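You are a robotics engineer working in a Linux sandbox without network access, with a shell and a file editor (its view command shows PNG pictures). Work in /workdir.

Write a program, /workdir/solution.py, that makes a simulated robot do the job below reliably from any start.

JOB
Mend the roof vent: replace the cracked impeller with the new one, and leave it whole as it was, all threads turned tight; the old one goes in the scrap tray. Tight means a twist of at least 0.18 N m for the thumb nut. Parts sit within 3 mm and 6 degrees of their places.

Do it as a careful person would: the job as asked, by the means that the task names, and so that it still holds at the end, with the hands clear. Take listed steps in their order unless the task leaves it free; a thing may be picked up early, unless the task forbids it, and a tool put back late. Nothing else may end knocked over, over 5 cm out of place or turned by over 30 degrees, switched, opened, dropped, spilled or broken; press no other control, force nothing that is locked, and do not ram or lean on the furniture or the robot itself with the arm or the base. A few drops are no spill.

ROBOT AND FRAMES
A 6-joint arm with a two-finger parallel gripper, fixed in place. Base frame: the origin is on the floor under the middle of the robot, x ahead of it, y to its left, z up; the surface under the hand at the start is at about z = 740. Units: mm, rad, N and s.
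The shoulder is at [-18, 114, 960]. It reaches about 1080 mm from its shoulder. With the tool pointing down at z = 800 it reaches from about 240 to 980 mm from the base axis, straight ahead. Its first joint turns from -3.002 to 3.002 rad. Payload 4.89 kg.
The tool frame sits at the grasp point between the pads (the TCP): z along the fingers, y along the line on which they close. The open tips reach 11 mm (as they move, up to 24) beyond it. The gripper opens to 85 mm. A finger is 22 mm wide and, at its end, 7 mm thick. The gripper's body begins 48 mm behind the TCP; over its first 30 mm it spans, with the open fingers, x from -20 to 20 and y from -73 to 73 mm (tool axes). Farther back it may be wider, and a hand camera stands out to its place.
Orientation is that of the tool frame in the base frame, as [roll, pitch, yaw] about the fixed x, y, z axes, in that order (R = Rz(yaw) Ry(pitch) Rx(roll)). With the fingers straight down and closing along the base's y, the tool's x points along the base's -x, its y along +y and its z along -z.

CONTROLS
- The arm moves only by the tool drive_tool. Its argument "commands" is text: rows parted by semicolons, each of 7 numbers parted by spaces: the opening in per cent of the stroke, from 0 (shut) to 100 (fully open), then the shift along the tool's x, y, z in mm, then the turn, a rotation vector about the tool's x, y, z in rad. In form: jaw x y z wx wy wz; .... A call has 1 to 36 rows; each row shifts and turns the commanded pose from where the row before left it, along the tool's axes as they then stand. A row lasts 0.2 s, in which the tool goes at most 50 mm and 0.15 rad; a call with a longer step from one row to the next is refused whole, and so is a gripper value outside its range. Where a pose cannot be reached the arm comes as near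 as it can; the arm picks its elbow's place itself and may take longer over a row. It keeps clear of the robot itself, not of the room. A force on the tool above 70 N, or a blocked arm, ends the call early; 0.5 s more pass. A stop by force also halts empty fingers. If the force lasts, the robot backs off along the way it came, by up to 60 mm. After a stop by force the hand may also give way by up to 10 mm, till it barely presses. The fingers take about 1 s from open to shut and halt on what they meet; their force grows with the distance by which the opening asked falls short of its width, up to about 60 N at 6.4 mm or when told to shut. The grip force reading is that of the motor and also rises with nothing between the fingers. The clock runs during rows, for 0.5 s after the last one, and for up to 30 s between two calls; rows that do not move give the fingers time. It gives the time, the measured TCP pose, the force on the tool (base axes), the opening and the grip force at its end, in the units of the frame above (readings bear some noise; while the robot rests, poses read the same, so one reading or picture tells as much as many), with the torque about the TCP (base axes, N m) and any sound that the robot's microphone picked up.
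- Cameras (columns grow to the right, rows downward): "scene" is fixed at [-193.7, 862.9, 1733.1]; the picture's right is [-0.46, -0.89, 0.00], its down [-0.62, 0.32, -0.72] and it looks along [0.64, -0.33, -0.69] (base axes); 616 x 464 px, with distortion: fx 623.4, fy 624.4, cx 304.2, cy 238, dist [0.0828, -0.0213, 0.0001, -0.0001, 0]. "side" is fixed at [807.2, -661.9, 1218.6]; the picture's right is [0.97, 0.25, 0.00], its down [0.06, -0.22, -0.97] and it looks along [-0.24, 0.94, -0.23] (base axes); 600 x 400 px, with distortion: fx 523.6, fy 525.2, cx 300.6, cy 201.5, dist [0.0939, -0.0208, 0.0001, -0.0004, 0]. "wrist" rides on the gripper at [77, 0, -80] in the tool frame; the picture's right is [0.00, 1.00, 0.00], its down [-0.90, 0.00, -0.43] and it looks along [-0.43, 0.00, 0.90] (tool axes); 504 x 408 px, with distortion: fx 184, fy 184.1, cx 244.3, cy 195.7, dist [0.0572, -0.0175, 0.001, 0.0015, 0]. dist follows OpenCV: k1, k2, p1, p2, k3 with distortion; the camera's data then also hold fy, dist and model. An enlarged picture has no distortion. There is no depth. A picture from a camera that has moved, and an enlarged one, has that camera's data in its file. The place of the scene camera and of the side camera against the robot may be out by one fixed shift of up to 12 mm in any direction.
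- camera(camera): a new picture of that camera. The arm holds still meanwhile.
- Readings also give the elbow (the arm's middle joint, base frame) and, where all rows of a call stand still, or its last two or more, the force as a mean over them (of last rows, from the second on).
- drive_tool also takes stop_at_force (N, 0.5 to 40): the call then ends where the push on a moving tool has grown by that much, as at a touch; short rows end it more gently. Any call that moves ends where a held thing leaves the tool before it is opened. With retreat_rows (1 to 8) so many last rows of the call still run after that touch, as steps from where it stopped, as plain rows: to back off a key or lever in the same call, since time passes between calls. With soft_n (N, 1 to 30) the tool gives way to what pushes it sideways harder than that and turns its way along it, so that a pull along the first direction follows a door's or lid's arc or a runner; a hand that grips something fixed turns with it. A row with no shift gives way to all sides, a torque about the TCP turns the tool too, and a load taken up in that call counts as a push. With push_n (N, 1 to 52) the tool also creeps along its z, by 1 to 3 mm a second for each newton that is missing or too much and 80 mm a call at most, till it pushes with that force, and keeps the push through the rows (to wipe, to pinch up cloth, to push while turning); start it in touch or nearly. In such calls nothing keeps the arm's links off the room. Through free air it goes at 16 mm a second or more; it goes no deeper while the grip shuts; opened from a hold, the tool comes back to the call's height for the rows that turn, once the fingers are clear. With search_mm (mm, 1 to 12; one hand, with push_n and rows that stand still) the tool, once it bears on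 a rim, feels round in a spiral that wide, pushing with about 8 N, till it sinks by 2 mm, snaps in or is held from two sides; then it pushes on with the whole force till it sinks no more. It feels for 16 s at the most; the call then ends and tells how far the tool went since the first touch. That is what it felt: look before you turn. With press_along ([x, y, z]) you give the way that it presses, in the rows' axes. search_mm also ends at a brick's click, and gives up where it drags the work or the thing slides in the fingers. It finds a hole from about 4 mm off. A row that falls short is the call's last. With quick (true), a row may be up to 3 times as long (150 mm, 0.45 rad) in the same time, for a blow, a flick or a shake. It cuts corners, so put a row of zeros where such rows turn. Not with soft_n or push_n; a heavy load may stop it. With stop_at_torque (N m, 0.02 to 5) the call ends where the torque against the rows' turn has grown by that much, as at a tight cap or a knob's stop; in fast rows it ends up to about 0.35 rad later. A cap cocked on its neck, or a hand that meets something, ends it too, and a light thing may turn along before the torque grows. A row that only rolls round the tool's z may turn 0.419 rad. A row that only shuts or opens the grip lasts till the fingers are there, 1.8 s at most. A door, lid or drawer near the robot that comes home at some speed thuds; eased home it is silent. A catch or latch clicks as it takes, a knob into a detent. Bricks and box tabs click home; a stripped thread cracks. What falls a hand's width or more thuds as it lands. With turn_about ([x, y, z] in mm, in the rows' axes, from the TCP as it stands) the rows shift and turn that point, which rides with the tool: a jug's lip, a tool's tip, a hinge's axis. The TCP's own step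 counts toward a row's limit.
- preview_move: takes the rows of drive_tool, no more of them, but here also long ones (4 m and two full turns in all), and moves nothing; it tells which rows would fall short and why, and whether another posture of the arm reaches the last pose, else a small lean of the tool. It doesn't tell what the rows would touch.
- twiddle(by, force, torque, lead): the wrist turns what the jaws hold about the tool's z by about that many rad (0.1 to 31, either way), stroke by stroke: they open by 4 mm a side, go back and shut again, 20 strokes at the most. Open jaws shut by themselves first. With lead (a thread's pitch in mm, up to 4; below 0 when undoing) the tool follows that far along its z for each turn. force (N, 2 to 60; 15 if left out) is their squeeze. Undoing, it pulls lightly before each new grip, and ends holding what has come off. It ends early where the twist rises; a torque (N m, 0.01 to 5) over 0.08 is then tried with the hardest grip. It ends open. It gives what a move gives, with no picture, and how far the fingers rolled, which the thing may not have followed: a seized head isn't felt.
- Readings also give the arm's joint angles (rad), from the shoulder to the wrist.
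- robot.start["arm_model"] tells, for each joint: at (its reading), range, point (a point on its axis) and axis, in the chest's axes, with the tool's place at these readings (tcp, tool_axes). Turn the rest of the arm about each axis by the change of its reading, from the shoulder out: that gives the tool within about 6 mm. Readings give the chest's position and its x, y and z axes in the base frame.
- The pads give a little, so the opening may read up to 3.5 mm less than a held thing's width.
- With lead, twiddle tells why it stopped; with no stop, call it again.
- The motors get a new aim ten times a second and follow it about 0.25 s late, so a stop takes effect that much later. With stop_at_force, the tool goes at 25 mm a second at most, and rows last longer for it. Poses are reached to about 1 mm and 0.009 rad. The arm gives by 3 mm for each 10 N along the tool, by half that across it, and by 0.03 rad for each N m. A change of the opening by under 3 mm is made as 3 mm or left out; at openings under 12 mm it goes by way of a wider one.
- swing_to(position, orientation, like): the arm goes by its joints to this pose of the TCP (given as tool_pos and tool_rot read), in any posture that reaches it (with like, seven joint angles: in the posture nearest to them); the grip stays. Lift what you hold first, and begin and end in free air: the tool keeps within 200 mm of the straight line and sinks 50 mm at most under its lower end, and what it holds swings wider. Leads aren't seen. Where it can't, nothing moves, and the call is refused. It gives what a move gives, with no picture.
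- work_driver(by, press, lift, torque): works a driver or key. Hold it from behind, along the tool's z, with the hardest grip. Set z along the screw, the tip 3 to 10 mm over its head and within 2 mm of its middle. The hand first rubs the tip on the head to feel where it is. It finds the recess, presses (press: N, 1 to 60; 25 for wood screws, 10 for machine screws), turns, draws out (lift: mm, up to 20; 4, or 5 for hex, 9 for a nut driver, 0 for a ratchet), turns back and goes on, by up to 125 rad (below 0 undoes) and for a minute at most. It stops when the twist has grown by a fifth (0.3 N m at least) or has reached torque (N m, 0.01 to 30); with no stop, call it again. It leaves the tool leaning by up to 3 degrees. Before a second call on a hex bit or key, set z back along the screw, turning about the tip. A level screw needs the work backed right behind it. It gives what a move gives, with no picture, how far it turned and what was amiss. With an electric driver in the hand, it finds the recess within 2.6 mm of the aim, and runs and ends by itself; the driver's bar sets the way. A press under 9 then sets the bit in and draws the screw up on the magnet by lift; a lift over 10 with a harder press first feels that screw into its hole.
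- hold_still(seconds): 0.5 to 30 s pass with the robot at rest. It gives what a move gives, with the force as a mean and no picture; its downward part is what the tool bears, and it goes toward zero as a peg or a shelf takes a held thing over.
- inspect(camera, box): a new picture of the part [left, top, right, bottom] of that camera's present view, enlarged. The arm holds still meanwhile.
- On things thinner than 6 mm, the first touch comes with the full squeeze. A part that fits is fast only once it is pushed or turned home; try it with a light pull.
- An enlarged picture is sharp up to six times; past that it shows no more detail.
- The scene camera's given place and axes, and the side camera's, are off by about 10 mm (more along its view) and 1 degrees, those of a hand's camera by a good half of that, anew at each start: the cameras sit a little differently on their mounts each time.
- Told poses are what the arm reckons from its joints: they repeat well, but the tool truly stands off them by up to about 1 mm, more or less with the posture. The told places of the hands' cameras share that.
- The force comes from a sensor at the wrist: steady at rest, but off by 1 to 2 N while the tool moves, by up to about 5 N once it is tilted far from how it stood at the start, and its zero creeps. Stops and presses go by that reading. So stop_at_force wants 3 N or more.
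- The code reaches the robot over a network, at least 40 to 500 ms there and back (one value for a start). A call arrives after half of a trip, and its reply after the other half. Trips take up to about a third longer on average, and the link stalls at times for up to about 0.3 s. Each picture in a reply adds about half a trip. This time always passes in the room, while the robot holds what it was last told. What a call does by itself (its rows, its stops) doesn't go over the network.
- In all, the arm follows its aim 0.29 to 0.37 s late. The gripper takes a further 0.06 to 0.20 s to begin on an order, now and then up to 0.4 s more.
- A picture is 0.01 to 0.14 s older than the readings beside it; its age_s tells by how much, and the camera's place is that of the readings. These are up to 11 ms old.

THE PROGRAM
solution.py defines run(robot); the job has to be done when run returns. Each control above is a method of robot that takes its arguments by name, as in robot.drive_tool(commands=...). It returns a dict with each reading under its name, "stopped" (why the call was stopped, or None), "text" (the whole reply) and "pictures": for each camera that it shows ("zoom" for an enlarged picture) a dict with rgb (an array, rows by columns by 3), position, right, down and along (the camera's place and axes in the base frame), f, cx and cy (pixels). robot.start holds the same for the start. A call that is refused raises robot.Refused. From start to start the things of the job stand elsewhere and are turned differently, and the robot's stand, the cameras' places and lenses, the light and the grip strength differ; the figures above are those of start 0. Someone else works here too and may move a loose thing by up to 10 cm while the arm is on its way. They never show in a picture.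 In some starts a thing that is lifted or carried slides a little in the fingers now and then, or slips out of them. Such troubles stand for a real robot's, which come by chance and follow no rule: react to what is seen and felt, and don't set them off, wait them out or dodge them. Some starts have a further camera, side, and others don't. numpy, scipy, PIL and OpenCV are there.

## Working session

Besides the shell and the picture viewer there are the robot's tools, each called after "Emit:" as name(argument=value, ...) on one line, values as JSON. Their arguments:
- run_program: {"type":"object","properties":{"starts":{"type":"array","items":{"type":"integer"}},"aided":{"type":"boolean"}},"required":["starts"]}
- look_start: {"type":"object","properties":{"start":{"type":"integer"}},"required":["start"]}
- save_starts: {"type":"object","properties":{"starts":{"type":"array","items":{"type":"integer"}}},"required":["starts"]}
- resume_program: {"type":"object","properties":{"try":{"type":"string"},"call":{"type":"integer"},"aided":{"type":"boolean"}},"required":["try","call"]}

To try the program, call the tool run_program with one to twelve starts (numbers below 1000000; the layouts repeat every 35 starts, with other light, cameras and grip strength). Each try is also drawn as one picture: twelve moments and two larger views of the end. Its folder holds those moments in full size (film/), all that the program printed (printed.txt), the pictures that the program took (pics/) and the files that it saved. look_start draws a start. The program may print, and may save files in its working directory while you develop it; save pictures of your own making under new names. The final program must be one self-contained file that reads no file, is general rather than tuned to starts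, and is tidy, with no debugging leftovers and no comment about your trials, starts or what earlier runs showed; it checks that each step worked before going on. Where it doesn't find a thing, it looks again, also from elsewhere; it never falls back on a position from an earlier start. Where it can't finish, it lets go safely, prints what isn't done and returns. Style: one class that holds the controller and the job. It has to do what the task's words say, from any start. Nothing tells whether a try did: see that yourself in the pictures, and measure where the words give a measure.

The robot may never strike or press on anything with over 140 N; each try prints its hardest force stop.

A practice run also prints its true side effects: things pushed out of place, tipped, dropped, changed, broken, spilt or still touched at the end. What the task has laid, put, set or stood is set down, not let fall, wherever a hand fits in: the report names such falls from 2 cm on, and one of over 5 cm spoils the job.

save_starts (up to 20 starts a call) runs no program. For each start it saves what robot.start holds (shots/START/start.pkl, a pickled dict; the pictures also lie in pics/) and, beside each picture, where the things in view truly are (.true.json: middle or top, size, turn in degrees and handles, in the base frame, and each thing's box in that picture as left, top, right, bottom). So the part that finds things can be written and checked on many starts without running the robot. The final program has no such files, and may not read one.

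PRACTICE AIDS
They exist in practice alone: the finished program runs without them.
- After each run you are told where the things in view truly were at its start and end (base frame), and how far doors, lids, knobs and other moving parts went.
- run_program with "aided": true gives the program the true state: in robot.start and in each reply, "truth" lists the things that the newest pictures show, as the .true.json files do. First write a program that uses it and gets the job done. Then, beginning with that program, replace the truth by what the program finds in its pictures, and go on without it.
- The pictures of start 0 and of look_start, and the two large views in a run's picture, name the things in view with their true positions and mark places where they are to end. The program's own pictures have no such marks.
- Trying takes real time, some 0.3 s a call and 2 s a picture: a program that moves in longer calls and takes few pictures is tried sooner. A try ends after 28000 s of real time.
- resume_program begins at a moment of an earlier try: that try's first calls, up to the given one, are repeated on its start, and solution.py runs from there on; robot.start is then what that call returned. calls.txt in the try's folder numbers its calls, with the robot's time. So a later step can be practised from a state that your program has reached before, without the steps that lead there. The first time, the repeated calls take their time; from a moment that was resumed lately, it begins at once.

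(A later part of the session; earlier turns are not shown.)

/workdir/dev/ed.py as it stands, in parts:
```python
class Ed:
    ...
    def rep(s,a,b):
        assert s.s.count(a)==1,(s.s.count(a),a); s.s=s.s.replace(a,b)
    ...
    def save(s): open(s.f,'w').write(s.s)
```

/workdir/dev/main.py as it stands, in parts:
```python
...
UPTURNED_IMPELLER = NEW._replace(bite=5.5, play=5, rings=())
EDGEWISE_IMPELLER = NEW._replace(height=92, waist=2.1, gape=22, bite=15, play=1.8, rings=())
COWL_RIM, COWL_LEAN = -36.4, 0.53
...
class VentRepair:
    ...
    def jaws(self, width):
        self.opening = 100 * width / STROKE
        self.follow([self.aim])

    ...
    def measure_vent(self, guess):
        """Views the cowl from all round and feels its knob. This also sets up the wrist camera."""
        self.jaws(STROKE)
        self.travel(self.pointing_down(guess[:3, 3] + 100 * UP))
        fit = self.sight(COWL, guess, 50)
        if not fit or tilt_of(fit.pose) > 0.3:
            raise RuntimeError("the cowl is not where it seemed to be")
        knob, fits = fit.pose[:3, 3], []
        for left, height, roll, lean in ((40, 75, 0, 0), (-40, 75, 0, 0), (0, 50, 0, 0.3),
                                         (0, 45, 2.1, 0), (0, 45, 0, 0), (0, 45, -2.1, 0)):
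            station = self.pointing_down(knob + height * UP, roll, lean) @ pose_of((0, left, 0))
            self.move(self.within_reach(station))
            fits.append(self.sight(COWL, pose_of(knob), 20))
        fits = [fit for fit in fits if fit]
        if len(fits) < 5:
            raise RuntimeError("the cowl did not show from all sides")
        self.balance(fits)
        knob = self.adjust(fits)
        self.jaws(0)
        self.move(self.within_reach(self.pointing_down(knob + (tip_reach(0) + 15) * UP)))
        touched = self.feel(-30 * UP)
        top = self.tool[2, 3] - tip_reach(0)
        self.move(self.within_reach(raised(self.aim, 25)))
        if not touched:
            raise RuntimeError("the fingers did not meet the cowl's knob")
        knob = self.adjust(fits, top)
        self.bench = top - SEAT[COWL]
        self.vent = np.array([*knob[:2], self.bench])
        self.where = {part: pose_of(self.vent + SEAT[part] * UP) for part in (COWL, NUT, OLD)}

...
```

```bash
cd /workdir; sed -n 1240,1650p dev/main.py
```

```text
        """Grips a part that has just been found and frees it from the vent."""
        self.grasp(part)
        self.placed.discard(part)
        off_axis = self.off_axis(self.where[part])
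        if part == NUT and off_axis < 5:
            self.unscrew()
        elif part != NUT and off_axis < HOUSING_BORE:
            self.pull_off(PUSH_LIMIT if off_axis < 5 else 15)
        elif self.sunken(self.where[part]) and self.resists():
            self.release()
            if self.fitted():
                raise LookupError("the thumb nut is caught in the blades")
            raise RuntimeError("the thumb nut is jammed in the housing")

    def rise(self):
        lift = max(self.travel_height() - self.aim[2, 3], 0)
        self.move(self.within_reach(raised(self.aim, lift)))

    def pull_off(self, limit):
        """Pulls harder step by step, up to the limit, until the held part comes up."""
        self.rest()
        slack, start = self.thrust, self.aim[2, 3]
        while self.thrust > slack - limit and self.aim[2, 3] < start + 42:
            self.nudge(7)
            if self.tool[2, 3] > start + 5 and self.thrust > slack - 8:
                return
        self.nudge(start - self.aim[2, 3])
        raise RuntimeError(f"the {self.held.name} does not come off")

    def check_grip(self):
        """Measures how the held part sits in the fingers. Returns whether it could."""
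        shape, guess = self.shape[self.held], self.tool @ self.grip
        fit = shape.rings and self.match(self.close_up(shape, guess, 14), shape, guess)
        if fit:
            grip = inv(self.tool) @ fit.pose
            turn = yaw_of(inv(grip) @ self.grip) if self.held in (COWL, NUT) else 0
            self.grip = grip @ pose_of(turn=turn * UP)
        return bool(fit)

    def holding_at(self, foot, yaw):
        """The tool pose that holds the part upright, with its foot at this position."""
        return pose_of(foot + self.shape[self.held].height * UP, yaw * UP) @ inv(self.grip)

    def easy_yaw(self, position):
        """The held part's yaw when it is over this position with the wrist rolled as it is."""
        return yaw_of(self.pointing_down(position, self.roll_of(self.aim)) @ self.grip)

    def carry_over(self, spot):
        """Brings the held part over the spot. The cowl stays turned as it was on the vent."""
        yaw = 0 if self.held == COWL else self.easy_yaw(spot)
        self.travel(self.holding_at(spot + 45 * UP, yaw))

    def set_down(self, spot):
        """Lowers the held part from over the spot. Lets go unless something is in the way."""
        touched = self.feel(-30 * UP, 5) or self.feel(-27 * UP)
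        if not touched or self.check_grip() and self.underside() > spot[2] + 6:
            self.rise()
            return False
        self.release()
        return True

    def park(self):
        """Stands the held part on a bare spot of the bench."""
        for _ in range(3):
            spot = self.clear_spots(self.held)[0]
            self.carry_over(spot)
            if self.set_down(spot):
                return
            self.block_spot(spot, self.held.radius)
        raise RuntimeError(f"the {self.held.name} could not be stood on the bench")

    def scrap(self):
        """Stands the held impeller in the middle of the tray."""
        for attempt in range(4):
            if attempt or self.tray is None:
                self.rise()
                self.find_tray()
            spot = self.tray[:3, 3] + TRAY_FLOOR * UP
            self.carry_over(spot)
            seen = self.spot_tray(self.look())
            if (seen or attempt) and norm(self.tray[:2, 3] - spot[:2]) < 12 and self.set_down(spot):
                self.placed.add(OLD)
                return
        raise RuntimeError("the cracked impeller could not be stood in the tray")

    def lower_onto_vent(self, yaw, entry, rest):
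        """Carries the part to the vent and down its axis until its foot bears at the rest height.

        entry is the height at which a part that is not centred would come to bear instead.
        """
        for attempt in range(3):
            self.travel(self.holding_at(self.vent + (entry + 8) * UP, yaw))
            touched = self.feel((rest - entry - 18) * UP)
            if not self.check_grip():
                break
            enough = self.bench + min((entry + rest) / 2, rest + 3)
            if touched and self.underside() > enough and attempt:
                down = (self.tool[:3, :3].T @ -UP).tolist()
                self.follow([self.aim] * 5, push_n=8, search_mm=5, press_along=down)
                self.aim = self.tool.copy()
                touched = self.feel((self.bench + rest - 4 - self.underside()) * UP)
            if touched and self.underside() < enough:
                return
            self.move(raised(self.aim, self.bench + entry + 8 - self.underside()))
        raise RuntimeError(f"the {self.held.name} did not go onto the vent")

    # ---- The nut ----

    def regrip_nut(self, roll):
        """Lets go of the nut on its thread, rolls the wrist and takes it again on its axis."""
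        self.release(10)
        top = max(self.where[NUT][2, 3], self.bench + SEAT[NUT])
        self.where[NUT] = pose_of((*self.vent[:2], top))
        height = tip_reach(NUT.waist) - NUT.bite
        goal = self.pointing_down(self.where[NUT][:3, 3] + height * UP, roll)
        self.move(goal @ pose_of(turn=(roll - self.roll_of(self.aim)) * UP))
        self.spin(roll - self.roll_of(self.aim), 0.4)
        self.close_on(NUT)

    def unscrew(self):
        for _ in range(20):
            self.spin(SWING - self.roll_of(self.aim), 0.4, PITCH)
            if not self.resists():
                self.spin(-self.roll_of(self.aim), 0.4)
                return
            self.regrip_nut(-SWING)
        raise RuntimeError("the thumb nut does not come off its thread")

    def bear_down(self, force):
        """Presses lightly on the held part. Returns how far the aim went down for it."""
        self.rest()
        slack, height = self.thrust, self.aim[2, 3]
        while self.thrust < slack + force and height - self.aim[2, 3] < 5:
            self.nudge(-0.7)
        return self.tool[2, 3] - self.aim[2, 3]

    def start_thread(self):
        """Sets the nut on the spindle and turns it under a light push until it holds."""
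        self.lower_onto_vent(self.easy_yaw(self.vent), SPINDLE_TIP, THREAD_START)
        for _ in range(3):
            preload = self.bear_down(3)
            if self.spin(-SWING - self.roll_of(self.aim), 0.14, PITCH, pose_of(self.vent),
                         stop_at_torque=0.15):
                break
            self.nudge(preload)
            if self.resists():
                return
            self.spin(SWING - self.roll_of(self.aim), 0.14, 0, pose_of(self.vent))
            self.feel(-10 * UP)
        raise RuntimeError("the thumb nut did not take its thread")

    def screw_on(self):
        """Runs the nut down stroke by stroke, slowly near its seat, and turns it tight."""
        self.start_thread()
        for _ in range(16):
            self.regrip_nut(SWING)
            gap = self.where[NUT][2, 3] - self.bench - SEAT[NUT]
            step, torque = (0.4, 0.15) if gap > 2.5 else (0.1, 0.09)
            if self.spin(0.8 - 2 * SWING, step, PITCH, stop_at_torque=torque) and self.tighten():
                self.release()
                self.placed.add(NUT)
                return
        raise RuntimeError("the thumb nut does not get tight")

    def tighten(self):
        """Turns on in small steps until the twist is reached, unless the nut still runs free."""
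        free_turn = 0
        while self.roll_of(self.aim) > -SWING - 0.1 and free_turn < 0.6:
            loose = self.twist - self.idle_twist < 0.1
            self.spin(-0.05 if loose else -0.025, 0.1)
            free_turn += 0.05 * loose
            if self.twist - self.idle_twist >= TIGHT:
                return True
        return False

    # ---- Righting what has tumbled ----

    def roomy_place(self, tools, swing, opening):
        """A bare spot, with a heading, about which the hand has room to take these poses."""
        for spot in self.clear_spots(self.held)[::15]:
            for roll in sorted(np.linspace(-swing, swing, 9), key=abs):
                place = pose_of(spot, (self.facing(spot) + roll) * UP)
                stretches = [self.stretch(raised(place @ tool, 90)) for tool in tools]
                if (MIN_STRETCH < min(stretches) and max(stretches) < MAX_STRETCH
                        and self.has_room([place @ tool for tool in tools], opening)):
                    return place
        raise RuntimeError(f"there is no room to turn the {self.held.name} over")

    def lay_down(self):
        """Lowers the part, held askew, onto the bench, lets go and draws the fingers back."""
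        if not self.feel(-30 * UP):
            raise RuntimeError(f"the {self.held.name} did not meet the bench")
        self.fallen.add(self.held)
        self.release()
        self.move(self.aim @ pose_of(-40 * UP))

    def topple(self):
        """Leans a part that is held on its edge past its balance, so that it lies down face up."""
        part, side = self.held, np.copysign(1, self.grip[1, 1])
        height = 20 + self.shape[part].height * np.cos(0.7)
        tool = pose_of(height * UP, (0.7 * side, 0, 0)) @ TOOL_DOWN @ pose_of(-self.grip[:3, 3])
        place = self.roomy_place([raised(tool, -15)], 0.9, part.gape)
        self.travel(place @ tool)
        self.lay_down()
        self.where[part] = place @ pose_of((0, -10 * side if part == NUT else 0, part.height))

    def lean_over(self):
        """Leans the upturned impeller on two blades, then takes its highest one and topples it."""
        part = self.held
        leaning = (pose_of(9 * UP, np.pi / 2 * UP) @ pose_of(turn=(0, -2.42, 0))
                   @ pose_of(turn=-0.26 * UP))
        by_stub = min(leaning @ STUBS @ inv(self.grip),
                      key=lambda tool: abs(yaw_of(tool @ TOOL_DOWN)))
        by_tip = leaning @ TIPS[0] @ pose_of(8 * UP) @ TOOL_DOWN
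        place = self.roomy_place([by_stub, by_tip], 0.9, part.gape)
        self.travel(raised(place @ by_stub, 15))
        self.lay_down()
        self.shape[part], self.where[part] = EDGEWISE_IMPELLER, place @ leaning @ TIPS[0]
        self.jaws(EDGEWISE_IMPELLER.gape)
        hover = self.hover(part, self.where[part])
        self.move(raised(self.aim, 40), raised(hover, 20), hover)
        self.grasp(part)
        self.topple()

    def stand_on_edge(self):
        """Sets the upturned nut on a free spot, takes it aslant and swings it onto its edge."""
        slant = pose_of((-6, 0, 10), (0, 0.85, 0)) @ pose_of(tip_reach(NUT.waist) * UP) @ TOOL_DOWN
        swung = pose_of(15 * UP, (0, -1.4, 0)) @ pose_of(-NUT.height / 2 * UP) @ slant
        place = self.roomy_place([slant, swung], 1.6, NUT.gape)
        self.carry_over(place[:3, 3])
        if not self.set_down(place[:3, 3]):
            raise RuntimeError("the thumb nut could not be stood on the bench")
        place[:2, 3] = self.where[NUT][:2, 3]
        self.jaws(NUT.gape)
        self.move(raised(self.aim, 30), raised(place @ slant, 25))
        self.feel(-25 * UP, 3)
        self.close_on(NUT)
        self.move(raised(place @ slant, 20), raised(place @ swung, 15))
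        self.lay_down()
        self.where[NUT] = place @ pose_of(NUT.radius * UP, -np.pi / 2 * UP)

    def turn_over(self):
        """Leans the upturned cowl away from the arm, clasps its high side and rolls it upright."""
        leaning = on_its_head(COWL_LEAN)
        high_side = leaning @ pose_of((-70, 0, -28), (0, -np.pi / 2, 0))
        tools = [high_side @ pose_of(turn=side * np.pi / 2 * UP) @ TOOL_DOWN for side in (1, -1)]
        place = self.roomy_place(tools, 0.4, CLASPED_COWL.gape)
        before, after = (place @ tool for tool in tools)
        turn = pose_of(turn=(self.easy_yaw(place[:3, 3]) - yaw_of(place)) * UP)
        self.travel(raised(place @ leaning @ turn @ inv(self.grip), 15))
        self.lay_down()
        self.shape[COWL], start = CLASPED_COWL, before @ pose_of(-45 * UP)
        self.jaws(CLASPED_COWL.gape)
        self.move(raised(self.aim, 60), raised(start, 110), start)
        self.feel(before[:3, 3] - start[:3, 3], 3)
        self.close_on(COWL)
        self.move(raised(before, 60), raised(after, 60), raised(after, 15))
        self.lay_down()
        self.where[COWL] = place @ pose_of(COWL.height * UP)

    # ---- The job ----

    def fit_impeller(self):
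        """Slides the new impeller down the spindle, its blades where the old one's were."""
        yaw = self.easy_yaw(self.vent)
        yaw += wrap(self.blade_yaw - yaw, BLADE_GAP)
        self.lower_onto_vent(yaw, SPINDLE_TIP, SEAT[NEW] - NEW.height)
        self.release()
        self.placed.add(NEW)

    def snap_on(self):
        """Sets the cowl on the housing, turned as it was, pushes it home and tries it."""
        self.lower_onto_vent(0, HOUSING_TOP + 2, SEAT[COWL] - COWL.height + 2.3)
        self.rest()
        slack, height = self.thrust, self.aim[2, 3]
        while self.thrust < slack + PUSH_LIMIT and height - self.aim[2, 3] < 42:
            self.nudge(-3.5)
            if "snap" in self.reply["text"]:
                break
        self.nudge(self.tool[2, 3] - self.aim[2, 3])
        if not self.resists():
            raise RuntimeError("the cowl did not snap on")
        self.release()
        self.placed.add(COWL)

    def parked(self, part, pose):
        return (self.off_axis(pose) > part.radius + 100 and tilt_of(pose) < 0.12
                and abs(pose[2, 3] - self.bench - part.height) < 3)

    def scrapped(self, part, pose):
        self.find_tray()
        x, y, top = apply(inv(self.tray), pose[:3, 3])
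        return (part in self.placed and max(abs(x), abs(y)) < TRAY_SIDE / 2 - part.radius + 4
                and top < TRAY_FLOOR + part.height + 4)

    def secured(self, part, pose):
        return part in self.placed and self.seated(part, pose)

    def restored(self, part, pose):
        """Whether the cowl is secured with its posts where they were. Notes how it is turned."""
        if not self.secured(part, pose):
            return False
        yaw = wrap(self.sight_posts() - self.post_yaw, POST_GAP)
        self.where[part] = pose @ pose_of(turn=(yaw - yaw_of(pose)) * UP)
        return abs(yaw) < 0.06

    def let_go(self):
        """Frees the hand without dropping anything, and lifts it clear."""
        if self.held and self.off_axis(self.tool @ self.grip) < HOUSING_BORE and self.resists():
            self.release()
        self.rise()
        if self.held:
            self.park()
            self.rise()

    def bring(self, part, deliver, arrived):
        """Takes and delivers the part until a look at it shows that it has arrived."""
        for attempt in range(ATTEMPTS + 1):
            try:
                self.let_go()
                if attempt == 0:
                    self.snags = []
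                    self.survey(part)
                pose = self.find(part)
                self.idle_twist = self.twist
                if part == OLD and self.blade_yaw is None:
                    self.blade_yaw = yaw_of(pose)
                righting = {SUNKEN_NUT: self.park, EDGEWISE_NUT: self.topple,
                            UPTURNED_NUT: self.stand_on_edge, EDGEWISE_IMPELLER: self.topple,
                            UPTURNED_IMPELLER: self.lean_over,
                            UPTURNED_COWL: self.turn_over}.get(self.shape[part])
                if not righting and arrived(part, pose):
                    self.checked = set(self.placed)
                    return
                if attempt:
                    print(f"Taking the {part.name} again")
                if attempt < ATTEMPTS:
                    self.take(part)
                    (righting or deliver)()
            except self.troubles as trouble:
                print(f"Setback: {trouble}")
        raise RuntimeError(f"the {part.name} did not get to its place")

    def bring_nut(self, deliver, arrived):
        """Brings the nut. If it is not to be had, what may lie over it is moved away first."""
        try:
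            return self.bring(NUT, deliver, arrived)
        except (LookupError, RuntimeError) as trouble:
            lost, last = NUT in self.fallen, self.where[NUT]
            if not lost and self.off_axis(last) <= 5:
                raise
            print(f"Setback: {trouble}")
        if lost or not self.sunken(last):
            self.shift_cowl()
        if self.fitted() and (lost or self.sunken(last)):
            self.clear_housing()
        return self.bring(NUT, deliver, arrived)

    def shift_cowl(self):
        """Moves the parked cowl to another spot, for the nut may have rolled under its hat."""
        def moved(part, pose):
            return self.parked(part, pose) and norm(pose[:3, 3] - before) > part.radius

        before = self.where[COWL][:3, 3]
        self.bring(COWL, self.park, moved)

    def clear_housing(self):
        """Takes the impeller out to get at the nut under it. The new one is then put back."""
        self.where[NUT] = pose_of(self.vent + BLADE_FOOT * UP)
        self.fallen.add(NUT)
        if self.fitted() == OLD:
            self.bring(OLD, self.scrap, self.scrapped)
        else:
            self.bring(NEW, self.park, self.parked)
            self.bring(NUT, self.park, self.parked)
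            self.bring(NEW, self.fit_impeller, self.secured)

    def withdraw(self):
        """Ends with the hand empty and clear of the work."""
        for _ in range(ATTEMPTS):
            try:
                self.let_go()
                if self.vent is not None:
                    self.stand_back()
                return
            except self.troubles as trouble:
                print(f"Setback: {trouble}")

    def mend(self):
        try:
            self.find_vent()
            self.post_yaw = self.sight_posts()
            self.bring(COWL, self.park, self.parked)
            self.bring_nut(self.park, self.parked)
            self.bring(OLD, self.scrap, self.scrapped)
            self.bring(NEW, self.fit_impeller, self.secured)
            self.bring_nut(self.screw_on, self.secured)
            self.bring(COWL, self.snap_on, self.restored)
        except (LookupError, *self.troubles) as trouble:
            print(f"Gave up: {trouble}.")
        self.withdraw()
        left = [task for part, task in TASKS.items() if part not in self.placed & self.checked]
        print(f"Not done: {', '.join(left)}." if left else "The vent is mended.")


def run(robot):
    VentRepair(robot).mend()
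```

```bash
cd /workdir; cat dev/ed.py; cat dev/build.sh; cat dev/debug.py
```

```text
class Ed:
    def __init__(s,f='/workdir/dev/main.py'): s.f=f; s.s=open(f).read()
    def rep(s,a,b):
        assert s.s.count(a)==1,(s.s.count(a),a); s.s=s.s.replace(a,b)
    def block(s,a,b,new):
        i=s.s.index(a); k=s.s.index(b,i+1); s.s=s.s[:i]+new+s.s[k:]
    def save(s): open(s.f,'w').write(s.s)
cd /workdir; python3 - "$1" <<'EOP'
import sys,ast
s=open('dev/main.py').read()+open('dev/debug.py').read().replace('#OPTS',sys.argv[1]); ast.parse(s); open('solution.py','w').write(s)
EOP

# ======== DEV WRAPPER ========
import time as _time, traceback as _tb, pickle as _pk
np.set_printoptions(precision=2, suppress=True, linewidth=200)
_LOG = open('log.txt', 'w', buffering=1)
def _log(*a): _LOG.write(' '.join(map(str, a)) + '\n')
STATIC = None; PHASE = 1; EXP = None; DROP = None; MAXDROP = 5; SALT = 1
#OPTS

class _Spy:
    def __init__(s, r): s.r = r; s.start = r.start; s.Refused = r.Refused; s.n = 0; s.truth = {}; s.t = 0; s.job = None; s.drops = 0; s.rng = np.random.default_rng([SALT] + [abs(int(10 * x)) for x in r.start['tool_pos']] + [int(r.start['pictures']['scene']['f'] * 10)] if 'pictures' in r.start and 'scene' in r.start['pictures'] else 1)
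    def __getattr__(s, name):
        def call(**k):
            s.n += 1
            rep = None
            job = s.job
            if DROP and name == 'drive_tool' and job and job.held and s.drops < MAXDROP and _tb.extract_stack()[-3].name == 'move' and job.underside() > job.bench - 5:
                rows = k['commands'].split('; ')
                hit = np.nonzero(s.rng.random(len(rows)) < DROP[job.held.name])[0]
                if len(hit):
                    s.drops += 1; i = hit[0]
                    rows = rows[:i] + ['%.1f ' % ((job.held.waist + 12) / .85) + r.split(' ', 1)[1] for r in rows[i:i + 4]]
                    s.r.drive_tool(commands='; '.join(rows)); s.n += 1
                    s.r.drive_tool(commands='0 0 0 0 0 0 0;0 0 0 0 0 0 0' if 0 else '%.1f 0 0 0 0 0 0' % ((job.held.waist + 12) / .85)); s.n += 1
                    rep = dict(s.r.camera(camera='scene')); rep.update(s.r.hold_still(seconds=1.0)); s.n += 1
                    rep.update(width=0.0, stopped='injected: the held thing left the tool')
                    tr = [t for t in s.r.camera(camera='wrist').get('truth', []) if t['name'] == _TRUE.get(job.held.name, job.held.name)]; s.n += 1
                    print('DROP', job.held.name, 'tool rel', np.round(np.array(rep['tool_pos']) - job.vent), '->', [(np.round(t['centre'] - job.vent).tolist(), t['tilt']) for t in tr])
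            if rep is None: rep = getattr(s.r, name)(**k)
            for t in rep.get('truth', []) or []: s.truth[t['name']] = t
            if 'tool_pos' in rep and name not in ('camera', 'inspect'):
                s.t = rep['t']
                who = [f.name for f in _tb.extract_stack()[:-1] if f.name not in ('<module>','run','mend','follow','_wrapped')][-3:]
                extra = [l[:75] for l in rep['text'].split('\n') if l.split(':')[0] not in ('t','tool_pos','tool_rot','wrist_force','torque','width','grip_force','joint angles','elbow','chest position','chest axes',"joints allow a turn about the tool's z of",'mean force')]
                _log(f"{s.n} t{rep['t']}", '/'.join(who), rep['tool_pos'], rep['tool_rot'], 'F', rep['wrist_force'], 'Tz', rep['torque'][2], 'w', rep['width'], *extra)
            return rep
        return call
_TRUE = {'cowl': 'vent cowl'}
_CNT = [0]
def _desc(p): return f"{p[:3,3]} tilt {np.degrees(tilt_of(p)):.1f} yaw {np.degrees(yaw_of(p)):.1f}"
class _Dev(VentRepair):
    def match(s, view, part, guess, *a, **k):
        t0 = _time.process_time(); fit = super().match(view, part, guess, *a, **k); _CNT[0] += 1
        tr = s.robot.truth.get(_TRUE.get(part.name, part.name))
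        _log(f"  MATCH#{_CNT[0]} {s.robot.n} {part.name} {view.camera} held={bool(s.held)} guess {guess[:3,3]} ->", f"q {fit.quality:.2f} n {len(fit.points)} {_desc(fit.pose)}" if fit else None, f"cpu {_time.process_time()-t0:.1f}", tr and f"TRUE {tr['centre'][:2]} {tr['foot_top_z'][1]} tilt {tr['tilt']} yaw {tr['yaw']}")
        st = {k: getattr(s, k) for k in ('tool', 'width', 'bench', 'vent', 'mount', 'held', 'grip')}; st['held'] = s.held and s.held.name
        v = {k: x for k, x in vars(view).items() if k not in ('tensor', 'rgb', 'raw', 'field')}; v['gains'] = s.gains; v['png'] = cv2.imencode('.png', view.raw)[1].tobytes()
        _pk.dump(dict(state=st, view=v, part=part.name, guess=guess, pose=fit and fit.pose, q=fit and fit.quality, truth=tr), open(f'm{_CNT[0]:03d}.pkl', 'wb'))
        return fit
    def recognise(s, view, part, guess):
        fit = super().recognise(view, part, guess)
        if part in (OLD, NEW): _log('  RECOG', fit and f"q {fit.quality:.2f} mid {apply(fit.pose, -19 * UP) - s.vent} tilt {np.degrees(tilt_of(fit.pose)):.0f}")
        return fit
    def cylinder(s, outlines, guess):
        r = super().cylinder(outlines, guess); _CNT[0] += 1; tr = s.robot.truth.get('thumb nut')
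        _log(f"  CYL#{_CNT[0]} {s.robot.n} views {len(outlines)} mid {r[0] - s.vent} tilt {np.degrees(np.arccos(r[1][2])):.0f} misfit {r[2]:.2f}", tr and f"TRUE {tr['centre'] - s.vent} tilt {tr['tilt']}")
        vs = []
        for view, reach in outlines:
            v = {k: x for k, x in vars(view).items() if k not in ('tensor', 'rgb', 'raw', 'field')}; v['gains'] = s.gains; v['png'] = cv2.imencode('.png', view.raw)[1].tobytes(); vs.append((v, reach))
        _pk.dump(dict(views=vs, guess=guess, result=r, truth=tr, vent=s.vent), open(f'c{_CNT[0]:03d}.pkl', 'wb'))
        return r
    def take(s, part):
        _log('  TAKE', part.name, {UPTURNED_IMPELLER: 'STUB', EDGEWISE_IMPELLER: 'TIP', SUNKEN_NUT: 'SUNK', EDGEWISE_NUT: 'EDGE', UPTURNED_NUT: 'UPTURNED'}.get(s.shape[part], ''), _desc(s.where[part])); s.story.append({UPTURNED_COWL: 'C', UPTURNED_IMPELLER: 'F', EDGEWISE_IMPELLER: 'B', EDGEWISE_NUT: 'E', UPTURNED_NUT: 'U', SUNKEN_NUT: 'S', OLD: 'o', NEW: 'w'}.get(s.shape[part], 'n')); return super().take(part)
    story = []
    def adjust(s, fits, top=None):
        k = super().adjust(fits, top); _log('  ADJUST', k, s.mount[:3, 3], np.degrees(Rotation.from_matrix(s.mount[:3, :3]).as_rotvec())); return k
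    def balance(s, fits):
        super().balance(fits); _log('  GAINS', s.gains)
    def zoom(s, *a):
        s.last_view = super().zoom(*a); return s.last_view
    def sight_posts(s):
        y = super().sight_posts(); _CNT[0] += 1; view = s.last_view
        v = {k: x for k, x in vars(view).items() if k not in ('tensor', 'rgb', 'raw', 'field')}; v['gains'] = s.gains; v['png'] = cv2.imencode('.png', view.raw)[1].tobytes()
        tr = s.robot.truth.get('vent cowl'); _pk.dump(dict(view=v, vent=s.vent, yaw=y, frame=s.vent_frame(), truth=tr), open(f'q{_CNT[0]:03d}.pkl', 'wb'))
        _log('  POSTS', np.degrees(wrap(y, POST_GAP)).round(1), 'off', s.post_yaw and np.degrees(wrap(y - s.post_yaw, POST_GAP)).round(1), tr and tr['yaw']); return y
    def check_grip(s):
        g = s.grip; r = super().check_grip()
        _log('  GRIP', s.held.name, r, 'pos', s.grip[:3, 3], 'change', s.grip[:3, 3] - g[:3, 3], 'rot', np.degrees(Rotation.from_matrix(s.grip[:3, :3] @ g[:3, :3].T).as_rotvec())); return r
    def spot_tray(s, view):
        r = super().spot_tray(view); _log('  TRAY', r, s.tray is not None and _desc(s.tray), s.robot.truth.get('scrap', {}).get('top')); return r
    def bring(s, part, deliver, *a):
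        _log('==== BRING', part.name, deliver.__name__, 'call', s.robot.n); return super().bring(part, deliver, *a)
_print = print
def run(robot):
    global print
    spy = _Spy(robot)
    def print(*a, **k):
        if k: return _print(*a, **k)
        _print(f'[{spy.n} t{spy.t}]', *a); _print('PRINT', *a, file=_LOG)
    if EXP and EXP.startswith('resumed'): spy.start = _resumed_start(robot)
    spy.job = _Dev(spy)
    try: globals()[EXP](spy.job, spy) if EXP else spy.job.mend()
    except Exception as e: _log(_tb.format_exc()); _print('CRASH', repr(e)[:150], [f.name for f in _tb.extract_tb(e.__traceback__)][-3:])
    _log('TRUTH', spy.truth.get('leaflet'), spy.job.vent)
def _truth(j, spy, name):
    for cam in ('wrist', 'scene'):
        tr = [t for t in spy.camera(camera=cam).get('truth', []) if t['name'] == _TRUE.get(name, name)]
        if tr: return tr[0]
def _drop(j, spy, rmax=125):
    part = j.held
    a = spy.rng.uniform(-1, 1); d = j.vent_frame()[:3, :3] @ np.array([-np.cos(a), np.sin(a), 0])
    h = j.travel_height() - j.tool[2, 3] + j.underside() - j.bench
    far, near = (j.holding_at(j.vent + r * d + h * UP, j.easy_yaw(j.vent)) for r in (170, 0))
    inbound = spy.rng.random() < 0.5
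    if not STATIC: j.travel(far if inbound else near)
    else: j.rise()
    path = j.leg(j.aim, near) + [near] * 3 if inbound else [near] + j.leg(j.aim, far) + [far] * 2
    k = spy.rng.integers(0, 4) if inbound else spy.rng.integers(1, 3)
    if STATIC:
        r = spy.rng.uniform(*STATIC); j.move(j.holding_at(j.vent + r * d + h * UP, j.easy_yaw(j.vent))); path = [j.aim] * 3; k = 0
    poses = [j.aim] + path; rows = []
    for i, (b, c) in enumerate(zip(poses, poses[1:])):
        st = inv(b) @ c; rows.append(' '.join('%.4f' % v for v in [0 if i < k else (part.waist + 14) / .85, *st[:3, 3], *Rotation.from_matrix(st[:3, :3]).as_rotvec()]))
    j.read(spy.drive_tool(commands='; '.join(rows))); j.aim = j.tool.copy(); j.opening = (part.waist + 14) / .85
    j.held = None; j.where[part] = j.landing(part, path[min(k + 1, len(path) - 1)] @ j.grip); j.fallen.add(part)
    spy.hold_still(seconds=2.0)
    j.travel(j.pointing_down(apply(j.vent_frame(), np.array([-60, 0, 200]))))
    t = _truth(j, spy, part.name)
    rel = t and np.array(t['centre']) - j.vent
    print('DROP', part.name, round(r) if STATIC else ('in' if inbound else 'out', k), '->', t and f"r {norm(rel[:2]):.0f} z {rel[2]:.0f} tilt {t['tilt']}")
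    return t
def rescue(j, spy):
    j.find_vent(); j.bring(COWL, j.park, j.parked)
    if PHASE == 2:
        j.bring(NUT, j.park, j.parked); j.bring(OLD, j.scrap, j.scrapped); j.bring(NEW, j.fit_impeller, j.secured)
    global print
    loud = print
    def quiet(*a, **k): _log('PRINT', *a); j.story.append('[' + ' '.join(map(str, a))[13:34] + ']' if 'Setback' in str(a[0]) else '')
    for n in range(MAXDROP):
        print = quiet
        for _ in range(4):
            try: j.let_go(); j.survey(NUT); j.find(NUT); j.take(NUT); j.rise(); break
            except RuntimeError: pass
        print = loud
        try: t = _drop(j, spy)
        except RuntimeError: t = None; print('natural slip')
        j.story.clear(); print = quiet
        if t and t['centre'][2] < 700: break
        try: j.bring_nut(j.park, j.parked); ok = True
        except (RuntimeError, LookupError) as e: ok = False; j.story.append(str(e)[10:])
        print = loud
        t = _truth(j, spy, 'thumb nut')
        print('   ', ok, ''.join(j.story)[:200], t and t['tilt'])
        if not ok: break
        if not j.fitted(): j.bring(NEW, j.fit_impeller, j.secured)
    j.withdraw()
def flip(j, spy):
    j.find_vent(); j.bring(COWL, j.park, j.parked); j.bring(NUT, j.park, j.parked)
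    def tr():
        t = _truth(j, spy, 'thumb nut'); return t and (np.round(t['centre'] - j.vent).tolist(), t['tilt'])
    j.take(NUT); j.stand_on_edge(); j.rise(); print('edge', tr())
    j.find(NUT); j.take(NUT); j.topple(); j.rise(); print('toppled', tr()); j.story.clear()
    j.bring(NUT, j.park, j.parked); print(''.join(j.story), tr())
def profile(j, spy):
    cam = 'side' if 'side' in j.lenses else 'scene'
    eye = j.lenses[cam].pose[:3, 3]; p = j.tool[:3, 3].copy(); p[2] = 1000
    d = p - eye; yaw = np.arctan2(d[1], d[0])
    for n, (w, turn) in enumerate(((25, 0), (38, 0), (25, np.pi / 2))):
        j.jaws(w); j.move(pose_of(p, (yaw + turn) * UP) @ TOOL_DOWN)
        v = j.zoom(cam, p + 20 * UP, 70); im = v.rgb[:, :, ::-1].copy()
        _pk.dump(dict(view={k: x for k, x in vars(v).items() if k not in ('tensor', 'field')}, tool=j.tool, width=j.width), open(f'p{n}.pkl', 'wb'))
def drops(j, spy):
    global print
    loud = print
    def quiet(*a, **k): _log('PRINT', *a); j.story.append('[' + ' '.join(map(str, a))[13:44] + ']' if 'Setback' in str(a[0]) else '')
    j.find_vent()
    steps = [(COWL, j.park, j.parked), (NUT, j.park, j.parked), (OLD, j.scrap, j.scrapped), (NEW, j.fit_impeller, j.secured), (NUT, j.screw_on, j.secured), (COWL, j.snap_on, j.secured)]
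    for n, (part, deliver, arrived) in enumerate(steps):
        j.story.clear(); left = [n in STEPS]
        def sabotage():
            global print
            if left[0]:
                left[0] = False; print = loud
                try: _drop(j, spy)
                finally: print = quiet
                raise RuntimeError('the forced drop')
            deliver()
        print = quiet
        try: j.bring_nut(sabotage, arrived) if part == NUT else j.bring(part, sabotage, arrived); ok = True
        except (RuntimeError, LookupError) as e: ok = False; j.story.append(str(e))
        print = loud
        if n in STEPS or not ok: print('   ', ok, ''.join(j.story)[:160])
        if not ok or n == max(STEPS): break
    j.withdraw()
def routes(j, spy):
    global print
    loud = print
    def quiet(*a, **k): _log('PRINT', *a)
    j.find_vent(); j.survey(NUT); out = []
    spot = j.clear_spots(COWL)[0]
    for n in range(MAXDROP):
        print = quiet
        try:
            j.let_go(); j.find(COWL); j.take(COWL); j.rise()
            d = (j.tray[:3, 3] if ROUTE == 'tray' else spot) - j.vent; d /= norm(d)
            prof = ((0, 95), (84, 95), (100, 68), (140, 68), (185, 25)) if ROUTE == 'hug' else ((0, 100), (230, 100)) if ROUTE == 'flat' else ((0, 95), (190, 95))
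            P = [j.holding_at(j.vent + r * d + h * UP, 0) for r, h in prof]
            j.travel(P[0])
        except (RuntimeError, LookupError) as e: out.append(str(e)[:30]); break
        if ROUTE == 'hug':
            s = np.r_[0, np.cumsum(norm(np.diff(np.array(prof), axis=0), axis=1))]
            path = [j.holding_at(j.vent + np.interp(x, s, [p[0] for p in prof]) * d + np.interp(x, s, [p[1] for p in prof]) * UP, 0) for x in np.r_[np.arange(25, s[-1], 33), s[-1]]]
        else: path = j.leg(j.aim, P[-1])
        k = spy.rng.integers(*KS); path = (path + [path[-1]] * 3)[:k + 3]
        poses = [j.aim] + path; rows = []
        for i, (b, c) in enumerate(zip(poses, poses[1:])):
            st = inv(b) @ c; rows.append(' '.join('%.4f' % v for v in [0 if i < k else 70, *st[:3, 3], *Rotation.from_matrix(st[:3, :3]).as_rotvec()]))
        j.read(spy.drive_tool(commands='; '.join(rows))); j.aim = j.tool.copy(); j.opening = 70
        j.held = None; j.fallen.add(COWL); spy.hold_still(seconds=3.0)
        j.move(raised(j.aim, 80)); t = _truth(j, spy, 'cowl'); rel = t and np.array(t['centre']) - j.vent
        out.append(f"k{k}:" + (f"r{norm(rel[:2]):.0f}/{t['tilt']}" if t and rel[2] > 0 else 'floor'))
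        if not t or rel[2] < 0 or t['tilt'] > 50: break
        j.where[COWL] = pose_of(np.array(t['centre']) + 42 * UP)
    loud(ROUTE, *out)
def _dump(j, view, tag, truth, name='cowl', guess=None):
    st = {k: getattr(j, k) for k in ('tool', 'width', 'bench', 'vent', 'mount', 'held', 'grip')}; st['held'] = j.held and j.held.name
    v = {k: x for k, x in vars(view).items() if k not in ('tensor', 'rgb', 'raw', 'field')}; v['gains'] = j.gains; v['png'] = cv2.imencode('.png', view.raw)[1].tobytes()
    _pk.dump(dict(state=st, view=v, part=name, guess=guess, truth=truth), open(f'u{tag}.pkl', 'wb'))
def _fling(j, spy):
    spot = j.clear_spots(COWL)[0]
    for n in range(5):
        try: j.let_go(); j.find(COWL); j.take(COWL); j.rise(); j.travel(j.holding_at(j.vent + 100 * UP, 0))
        except RuntimeError: continue
        d = (spot - j.vent) / norm(spot - j.vent)
        path = j.leg(j.aim, j.holding_at(j.vent + 230 * d + 100 * UP, 0)); k = spy.rng.integers(1, 3)
        poses = [j.aim] + path[:k + 3]; rows = []
        for i, (b, c) in enumerate(zip(poses, poses[1:])):
            st = inv(b) @ c; rows.append(' '.join('%.4f' % v for v in [0 if i < k else 70, *st[:3, 3], *Rotation.from_matrix(st[:3, :3]).as_rotvec()]))
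        j.read(spy.drive_tool(commands='; '.join(rows))); j.aim = j.tool.copy(); j.opening = 70
        j.held = None; j.fallen.add(COWL); j.where[COWL] = j.landing(COWL, j.tool @ j.grip); spy.hold_still(seconds=1.0)
        j.move(raised(j.aim, 30)); t = _truth(j, spy, 'cowl'); rel = t and np.array(t['centre']) - j.vent
        print('FLUNG', f"r{norm(rel[:2]):.0f}/{t['tilt']}" if t and rel[2] > 0 else 'floor')
        if not t or rel[2] < 0: return None
        if t['tilt'] > 50: return t
def upviews(j, spy):
    j.find_vent(); j.survey(NUT)
    if not _fling(j, spy): return
    for n, view in enumerate(j.lookouts()): _dump(j, view, f'L{n}', spy.truth['vent cowl'])
    t = spy.truth['vent cowl']; guess = pose_of(np.array(t['centre']) + 40 * UP)
    _dump(j, j.close_up(COWL, guess, 25, 'scene'), 'S', t)
    for n, (h, back, roll) in enumerate(((200, 60, 0), (170, 0, 0), (170, 0, 2), (170, 0, -2))):
        j.travel(j.pointing_down((*guess[:2, 3], j.bench + h), roll) @ pose_of((back, 0, 0)))
        _dump(j, j.close_up(COWL, guess, 45 if back else 16), f'C{n}', spy.truth['vent cowl'])
def upright(j, spy):
    global print
    loud = print
    def quiet(*a, **k): _log('PRINT', *a); j.story.append('[' + ' '.join(map(str, a))[9:50] + ']' if 'Setback' in str(a[0]) else '')
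    j.find_vent(); j.survey(NUT)
    for n in range(MAXDROP):
        t = _fling(j, spy)
        if not t: break
        j.story.clear(); print = quiet; _log('==== RESCUE', spy.n)
        survey, j.survey = j.survey, lambda p: None
        try: j.bring(COWL, j.park, j.parked); ok = True
        except (RuntimeError, LookupError) as e: ok = False; j.story.append(str(e))
        j.survey = survey; print = loud; t = _truth(j, spy, 'cowl')
        print('   ', ok, ''.join(j.story)[:200], t and t['tilt'])
        if not ok: break
    j.withdraw()
_ow = VentRepair.open_way
def _open_way(s, goal):
    r = _ow(s, goal); _log('  OPEN_WAY', r, 'dist', round(norm(goal[:2, 3] - s.aim[:2, 3]))); s.story.append(('_' if r else '^')); return r
_Dev.open_way = _open_way
def _resumed_start(robot):
    st = dict(robot.start); st['arm_model'] = {'point': [[60., 0, 0]]}; st['chest position'] = [0, 0, 960.]
    st['pictures'] = {c: robot.camera(camera=c)['pictures'][c] for c in ('scene', 'wrist')}
    return st
def resumed(j, spy):
    j.vent = np.array(VENT); j.bench = VENT[2]; j.mount = pose_of(MOUNT[0], np.radians(MOUNT[1])); j.blade_yaw = 0.5; j.opening = j.width / .85
    j.where = {COWL: pose_of((*AT[0], j.bench + 85)), NUT: pose_of((*AT[1], j.bench + 13)), OLD: pose_of((*AT[2], j.bench + 42))}
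    j.bring(NEW, j.fit_impeller, j.secured); print('fitted'); j.withdraw()
def resumed_cowl(j, spy):
    j.vent = np.array(VENT); j.bench = VENT[2]; j.mount = pose_of(MOUNT[0], np.radians(MOUNT[1])); j.opening = j.width / .85
    j.where = {p: pose_of(j.vent + SEAT[p] * UP) for p in (COWL, NUT, OLD)}; j.fallen.add(COWL); j.where[COWL] = pose_of((*AT, j.bench + 85))
    j.bring(COWL, j.park, j.parked); print('parked', ''.join(j.story)); j.withdraw()

def posts(j, spy):
    j.find_vent(); j.post_yaw = j.sight_posts()
    for n in range(MAXDROP):
        j.bring(COWL, j.park, j.parked)
        j.where[COWL] = j.where[COWL] @ pose_of(turn=spy.rng.uniform(-0.5, 0.5) * UP)
        j.bring(COWL, j.snap_on, j.restored)
    j.withdraw()
def twisted(j, spy):
    snap = j.snap_on; once = [1]
    def bad():
        if once: once.pop(); j.grip = j.grip @ pose_of(turn=spy.rng.uniform(-0.5, 0.5) * UP)
        snap()
    j.snap_on = bad; bad.__name__ = 'snap_on'; j.mend()

def covered(j, spy):
    screw, nut = j.screw_on, j.bring_nut
    def covering(deliver, arrived):
        if deliver.__name__ == 'screw_on':
            j.survey(COWL); j.find(NUT); n = j.where[NUT][:3, 3].copy(); n[2] = j.bench
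            d = j.vent_frame()[:3, :3] @ np.array([-1, spy.rng.uniform(-.2, .5), 0]); spot = n + 76.5 * d / norm(d)
            for _ in range(3):
                try: j.let_go(); j.find(COWL); j.take(COWL); j.carry_over(spot); j.set_down(spot); j.rise(); break
                except RuntimeError: pass
            if spy.rng.random() < 0.6: j.fallen.add(NUT); j.where[NUT] = j.landing(NUT, pose_of(j.vent + (-60, 0, 0)))
            print('covered', NUT in j.fallen)
        return nut(deliver, arrived)
    j.bring_nut = covering; j.mend()

def tumbles(j, spy):
    global print
    loud = print
    def quiet(*a, **k): _log('PRINT', *a)
    print = quiet
    j.find_vent(); j.bring(COWL, j.park, j.parked); j.bring(NUT, j.park, j.parked)
    part = OLD if spy.rng.random() < 0.5 else NEW
    if part == NEW: j.bring(OLD, j.scrap, j.scrapped)
    out = [part.name[:3]]
    for n in range(MAXDROP):
        try: j.let_go(); j.survey(part); j.find(part); j.take(part); j.rise(); t = _drop(j, spy)
        except RuntimeError as e: out.append(str(e)[-22:]); t = _truth(j, spy, part.name)
        except LookupError as e: out.append('LOST'); t = _truth(j, spy, part.name); t['tilt'] += 1000
        rel = np.array(t['centre']) - j.vent; out.append(f"r{norm(rel[:2]):.0f}/z{rel[2]:.0f}/{t['tilt']}")
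        if t['tilt'] > 42:
            guess = j.where[part]; j.jaws(part.gape)
            j.travel(j.pointing_down((*guess[:2, 3], j.bench + LOOKOUT)) @ pose_of((60, 0, 0)))
            _dump(j, j.close_up(part, guess, 45), 'S', t, part.name, guess); _dump(j, j.look(), 'L', t, part.name, guess)
            guess = pose_of(np.array(t['centre']) + 15 * UP)
            for n, roll in enumerate((-2, 0, 2)):
                j.travel(j.pointing_down((*guess[:2, 3], j.bench + 165), roll))
                _dump(j, j.close_up(part, guess, 20), f'C{n}', t, part.name, guess)
            break
    loud(*out)

def righted(j, spy):
    global print
    loud = print
    def quiet(*a, **k): _log('PRINT', *a); j.story.append('[' + ' '.join(map(str, a))[13:50] + ']' if 'Setback' in str(a[0]) else '')
    print = quiet
    j.find_vent(); j.bring(COWL, j.park, j.parked); j.bring(NUT, j.park, j.parked)
    part = OLD if spy.rng.random() < 0.5 else NEW
    if part == NEW: j.bring(OLD, j.scrap, j.scrapped)
    out = [part.name[:3]]
    for n in range(MAXDROP):
        j.story.clear(); state = {}
        def sabotage():
            state['t'] = _drop(j, spy); raise StopIteration
        try: j.bring(part, sabotage, lambda *a: False)
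        except StopIteration: pass
        except (RuntimeError, LookupError) as e: out.append(''.join(j.story)[:300] + ' FAILED ' + str(e)); break
        t = state['t']
        if not t: out.append('gone'); break
        rel = np.array(t['centre']) - j.vent; out.append(f"{''.join(j.story)[:200]} | r{norm(rel[:2]):.0f}/z{rel[2]:.0f}/{t['tilt']}"); _log('==== DROPPED', out[-1])
    else:
        j.story.clear()
        try: j.bring(part, *((j.scrap, j.scrapped) if part == OLD else (j.fit_impeller, j.secured))); out.append(''.join(j.story)[:200] + ' DONE')
        except (RuntimeError, LookupError) as e: out.append(''.join(j.story)[:300] + ' FAILED ' + str(e))
    loud(*out)
```

```bash
cd /workdir/dev; python3 - <<'E'
from ed import Ed
e=Ed()
e.rep('''waist=2.1, gape=22, bite=15, play=1.8, rings=())''','''waist=2.1, gape=22, bite=15, play=4.5, rings=())''')
e.rep('''        self.jaws(0)
        if abs(self.width - self.shape[part].waist) > self.shape[part].play:
            self.jaws(self.shape[part].gape)
''','''        shape = self.shape[part]
        self.jaws(0)
        if abs(self.width - shape.waist) > min(shape.play, self.width * 3):
            self.jaws(shape.gape)
''')
e.rep('''        if abs(self.width - shape.waist) > min(shape.play, self.width * 3):
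''','''        if abs(self.width - shape.waist) > shape.play or self.width < shape.waist / 4:
''')
e.save()
E
awk 'length>100' main.py; cp main.py main_v15.py; sh build.sh "EXP='righted'; MAXDROP=4"; ls ../runs 2>/dev/null | tail -3; ls ..
```

```text
063_start290
063_start291
063_start292
__pycache__
dev
pics
runs
shots
solution.py
start0
```

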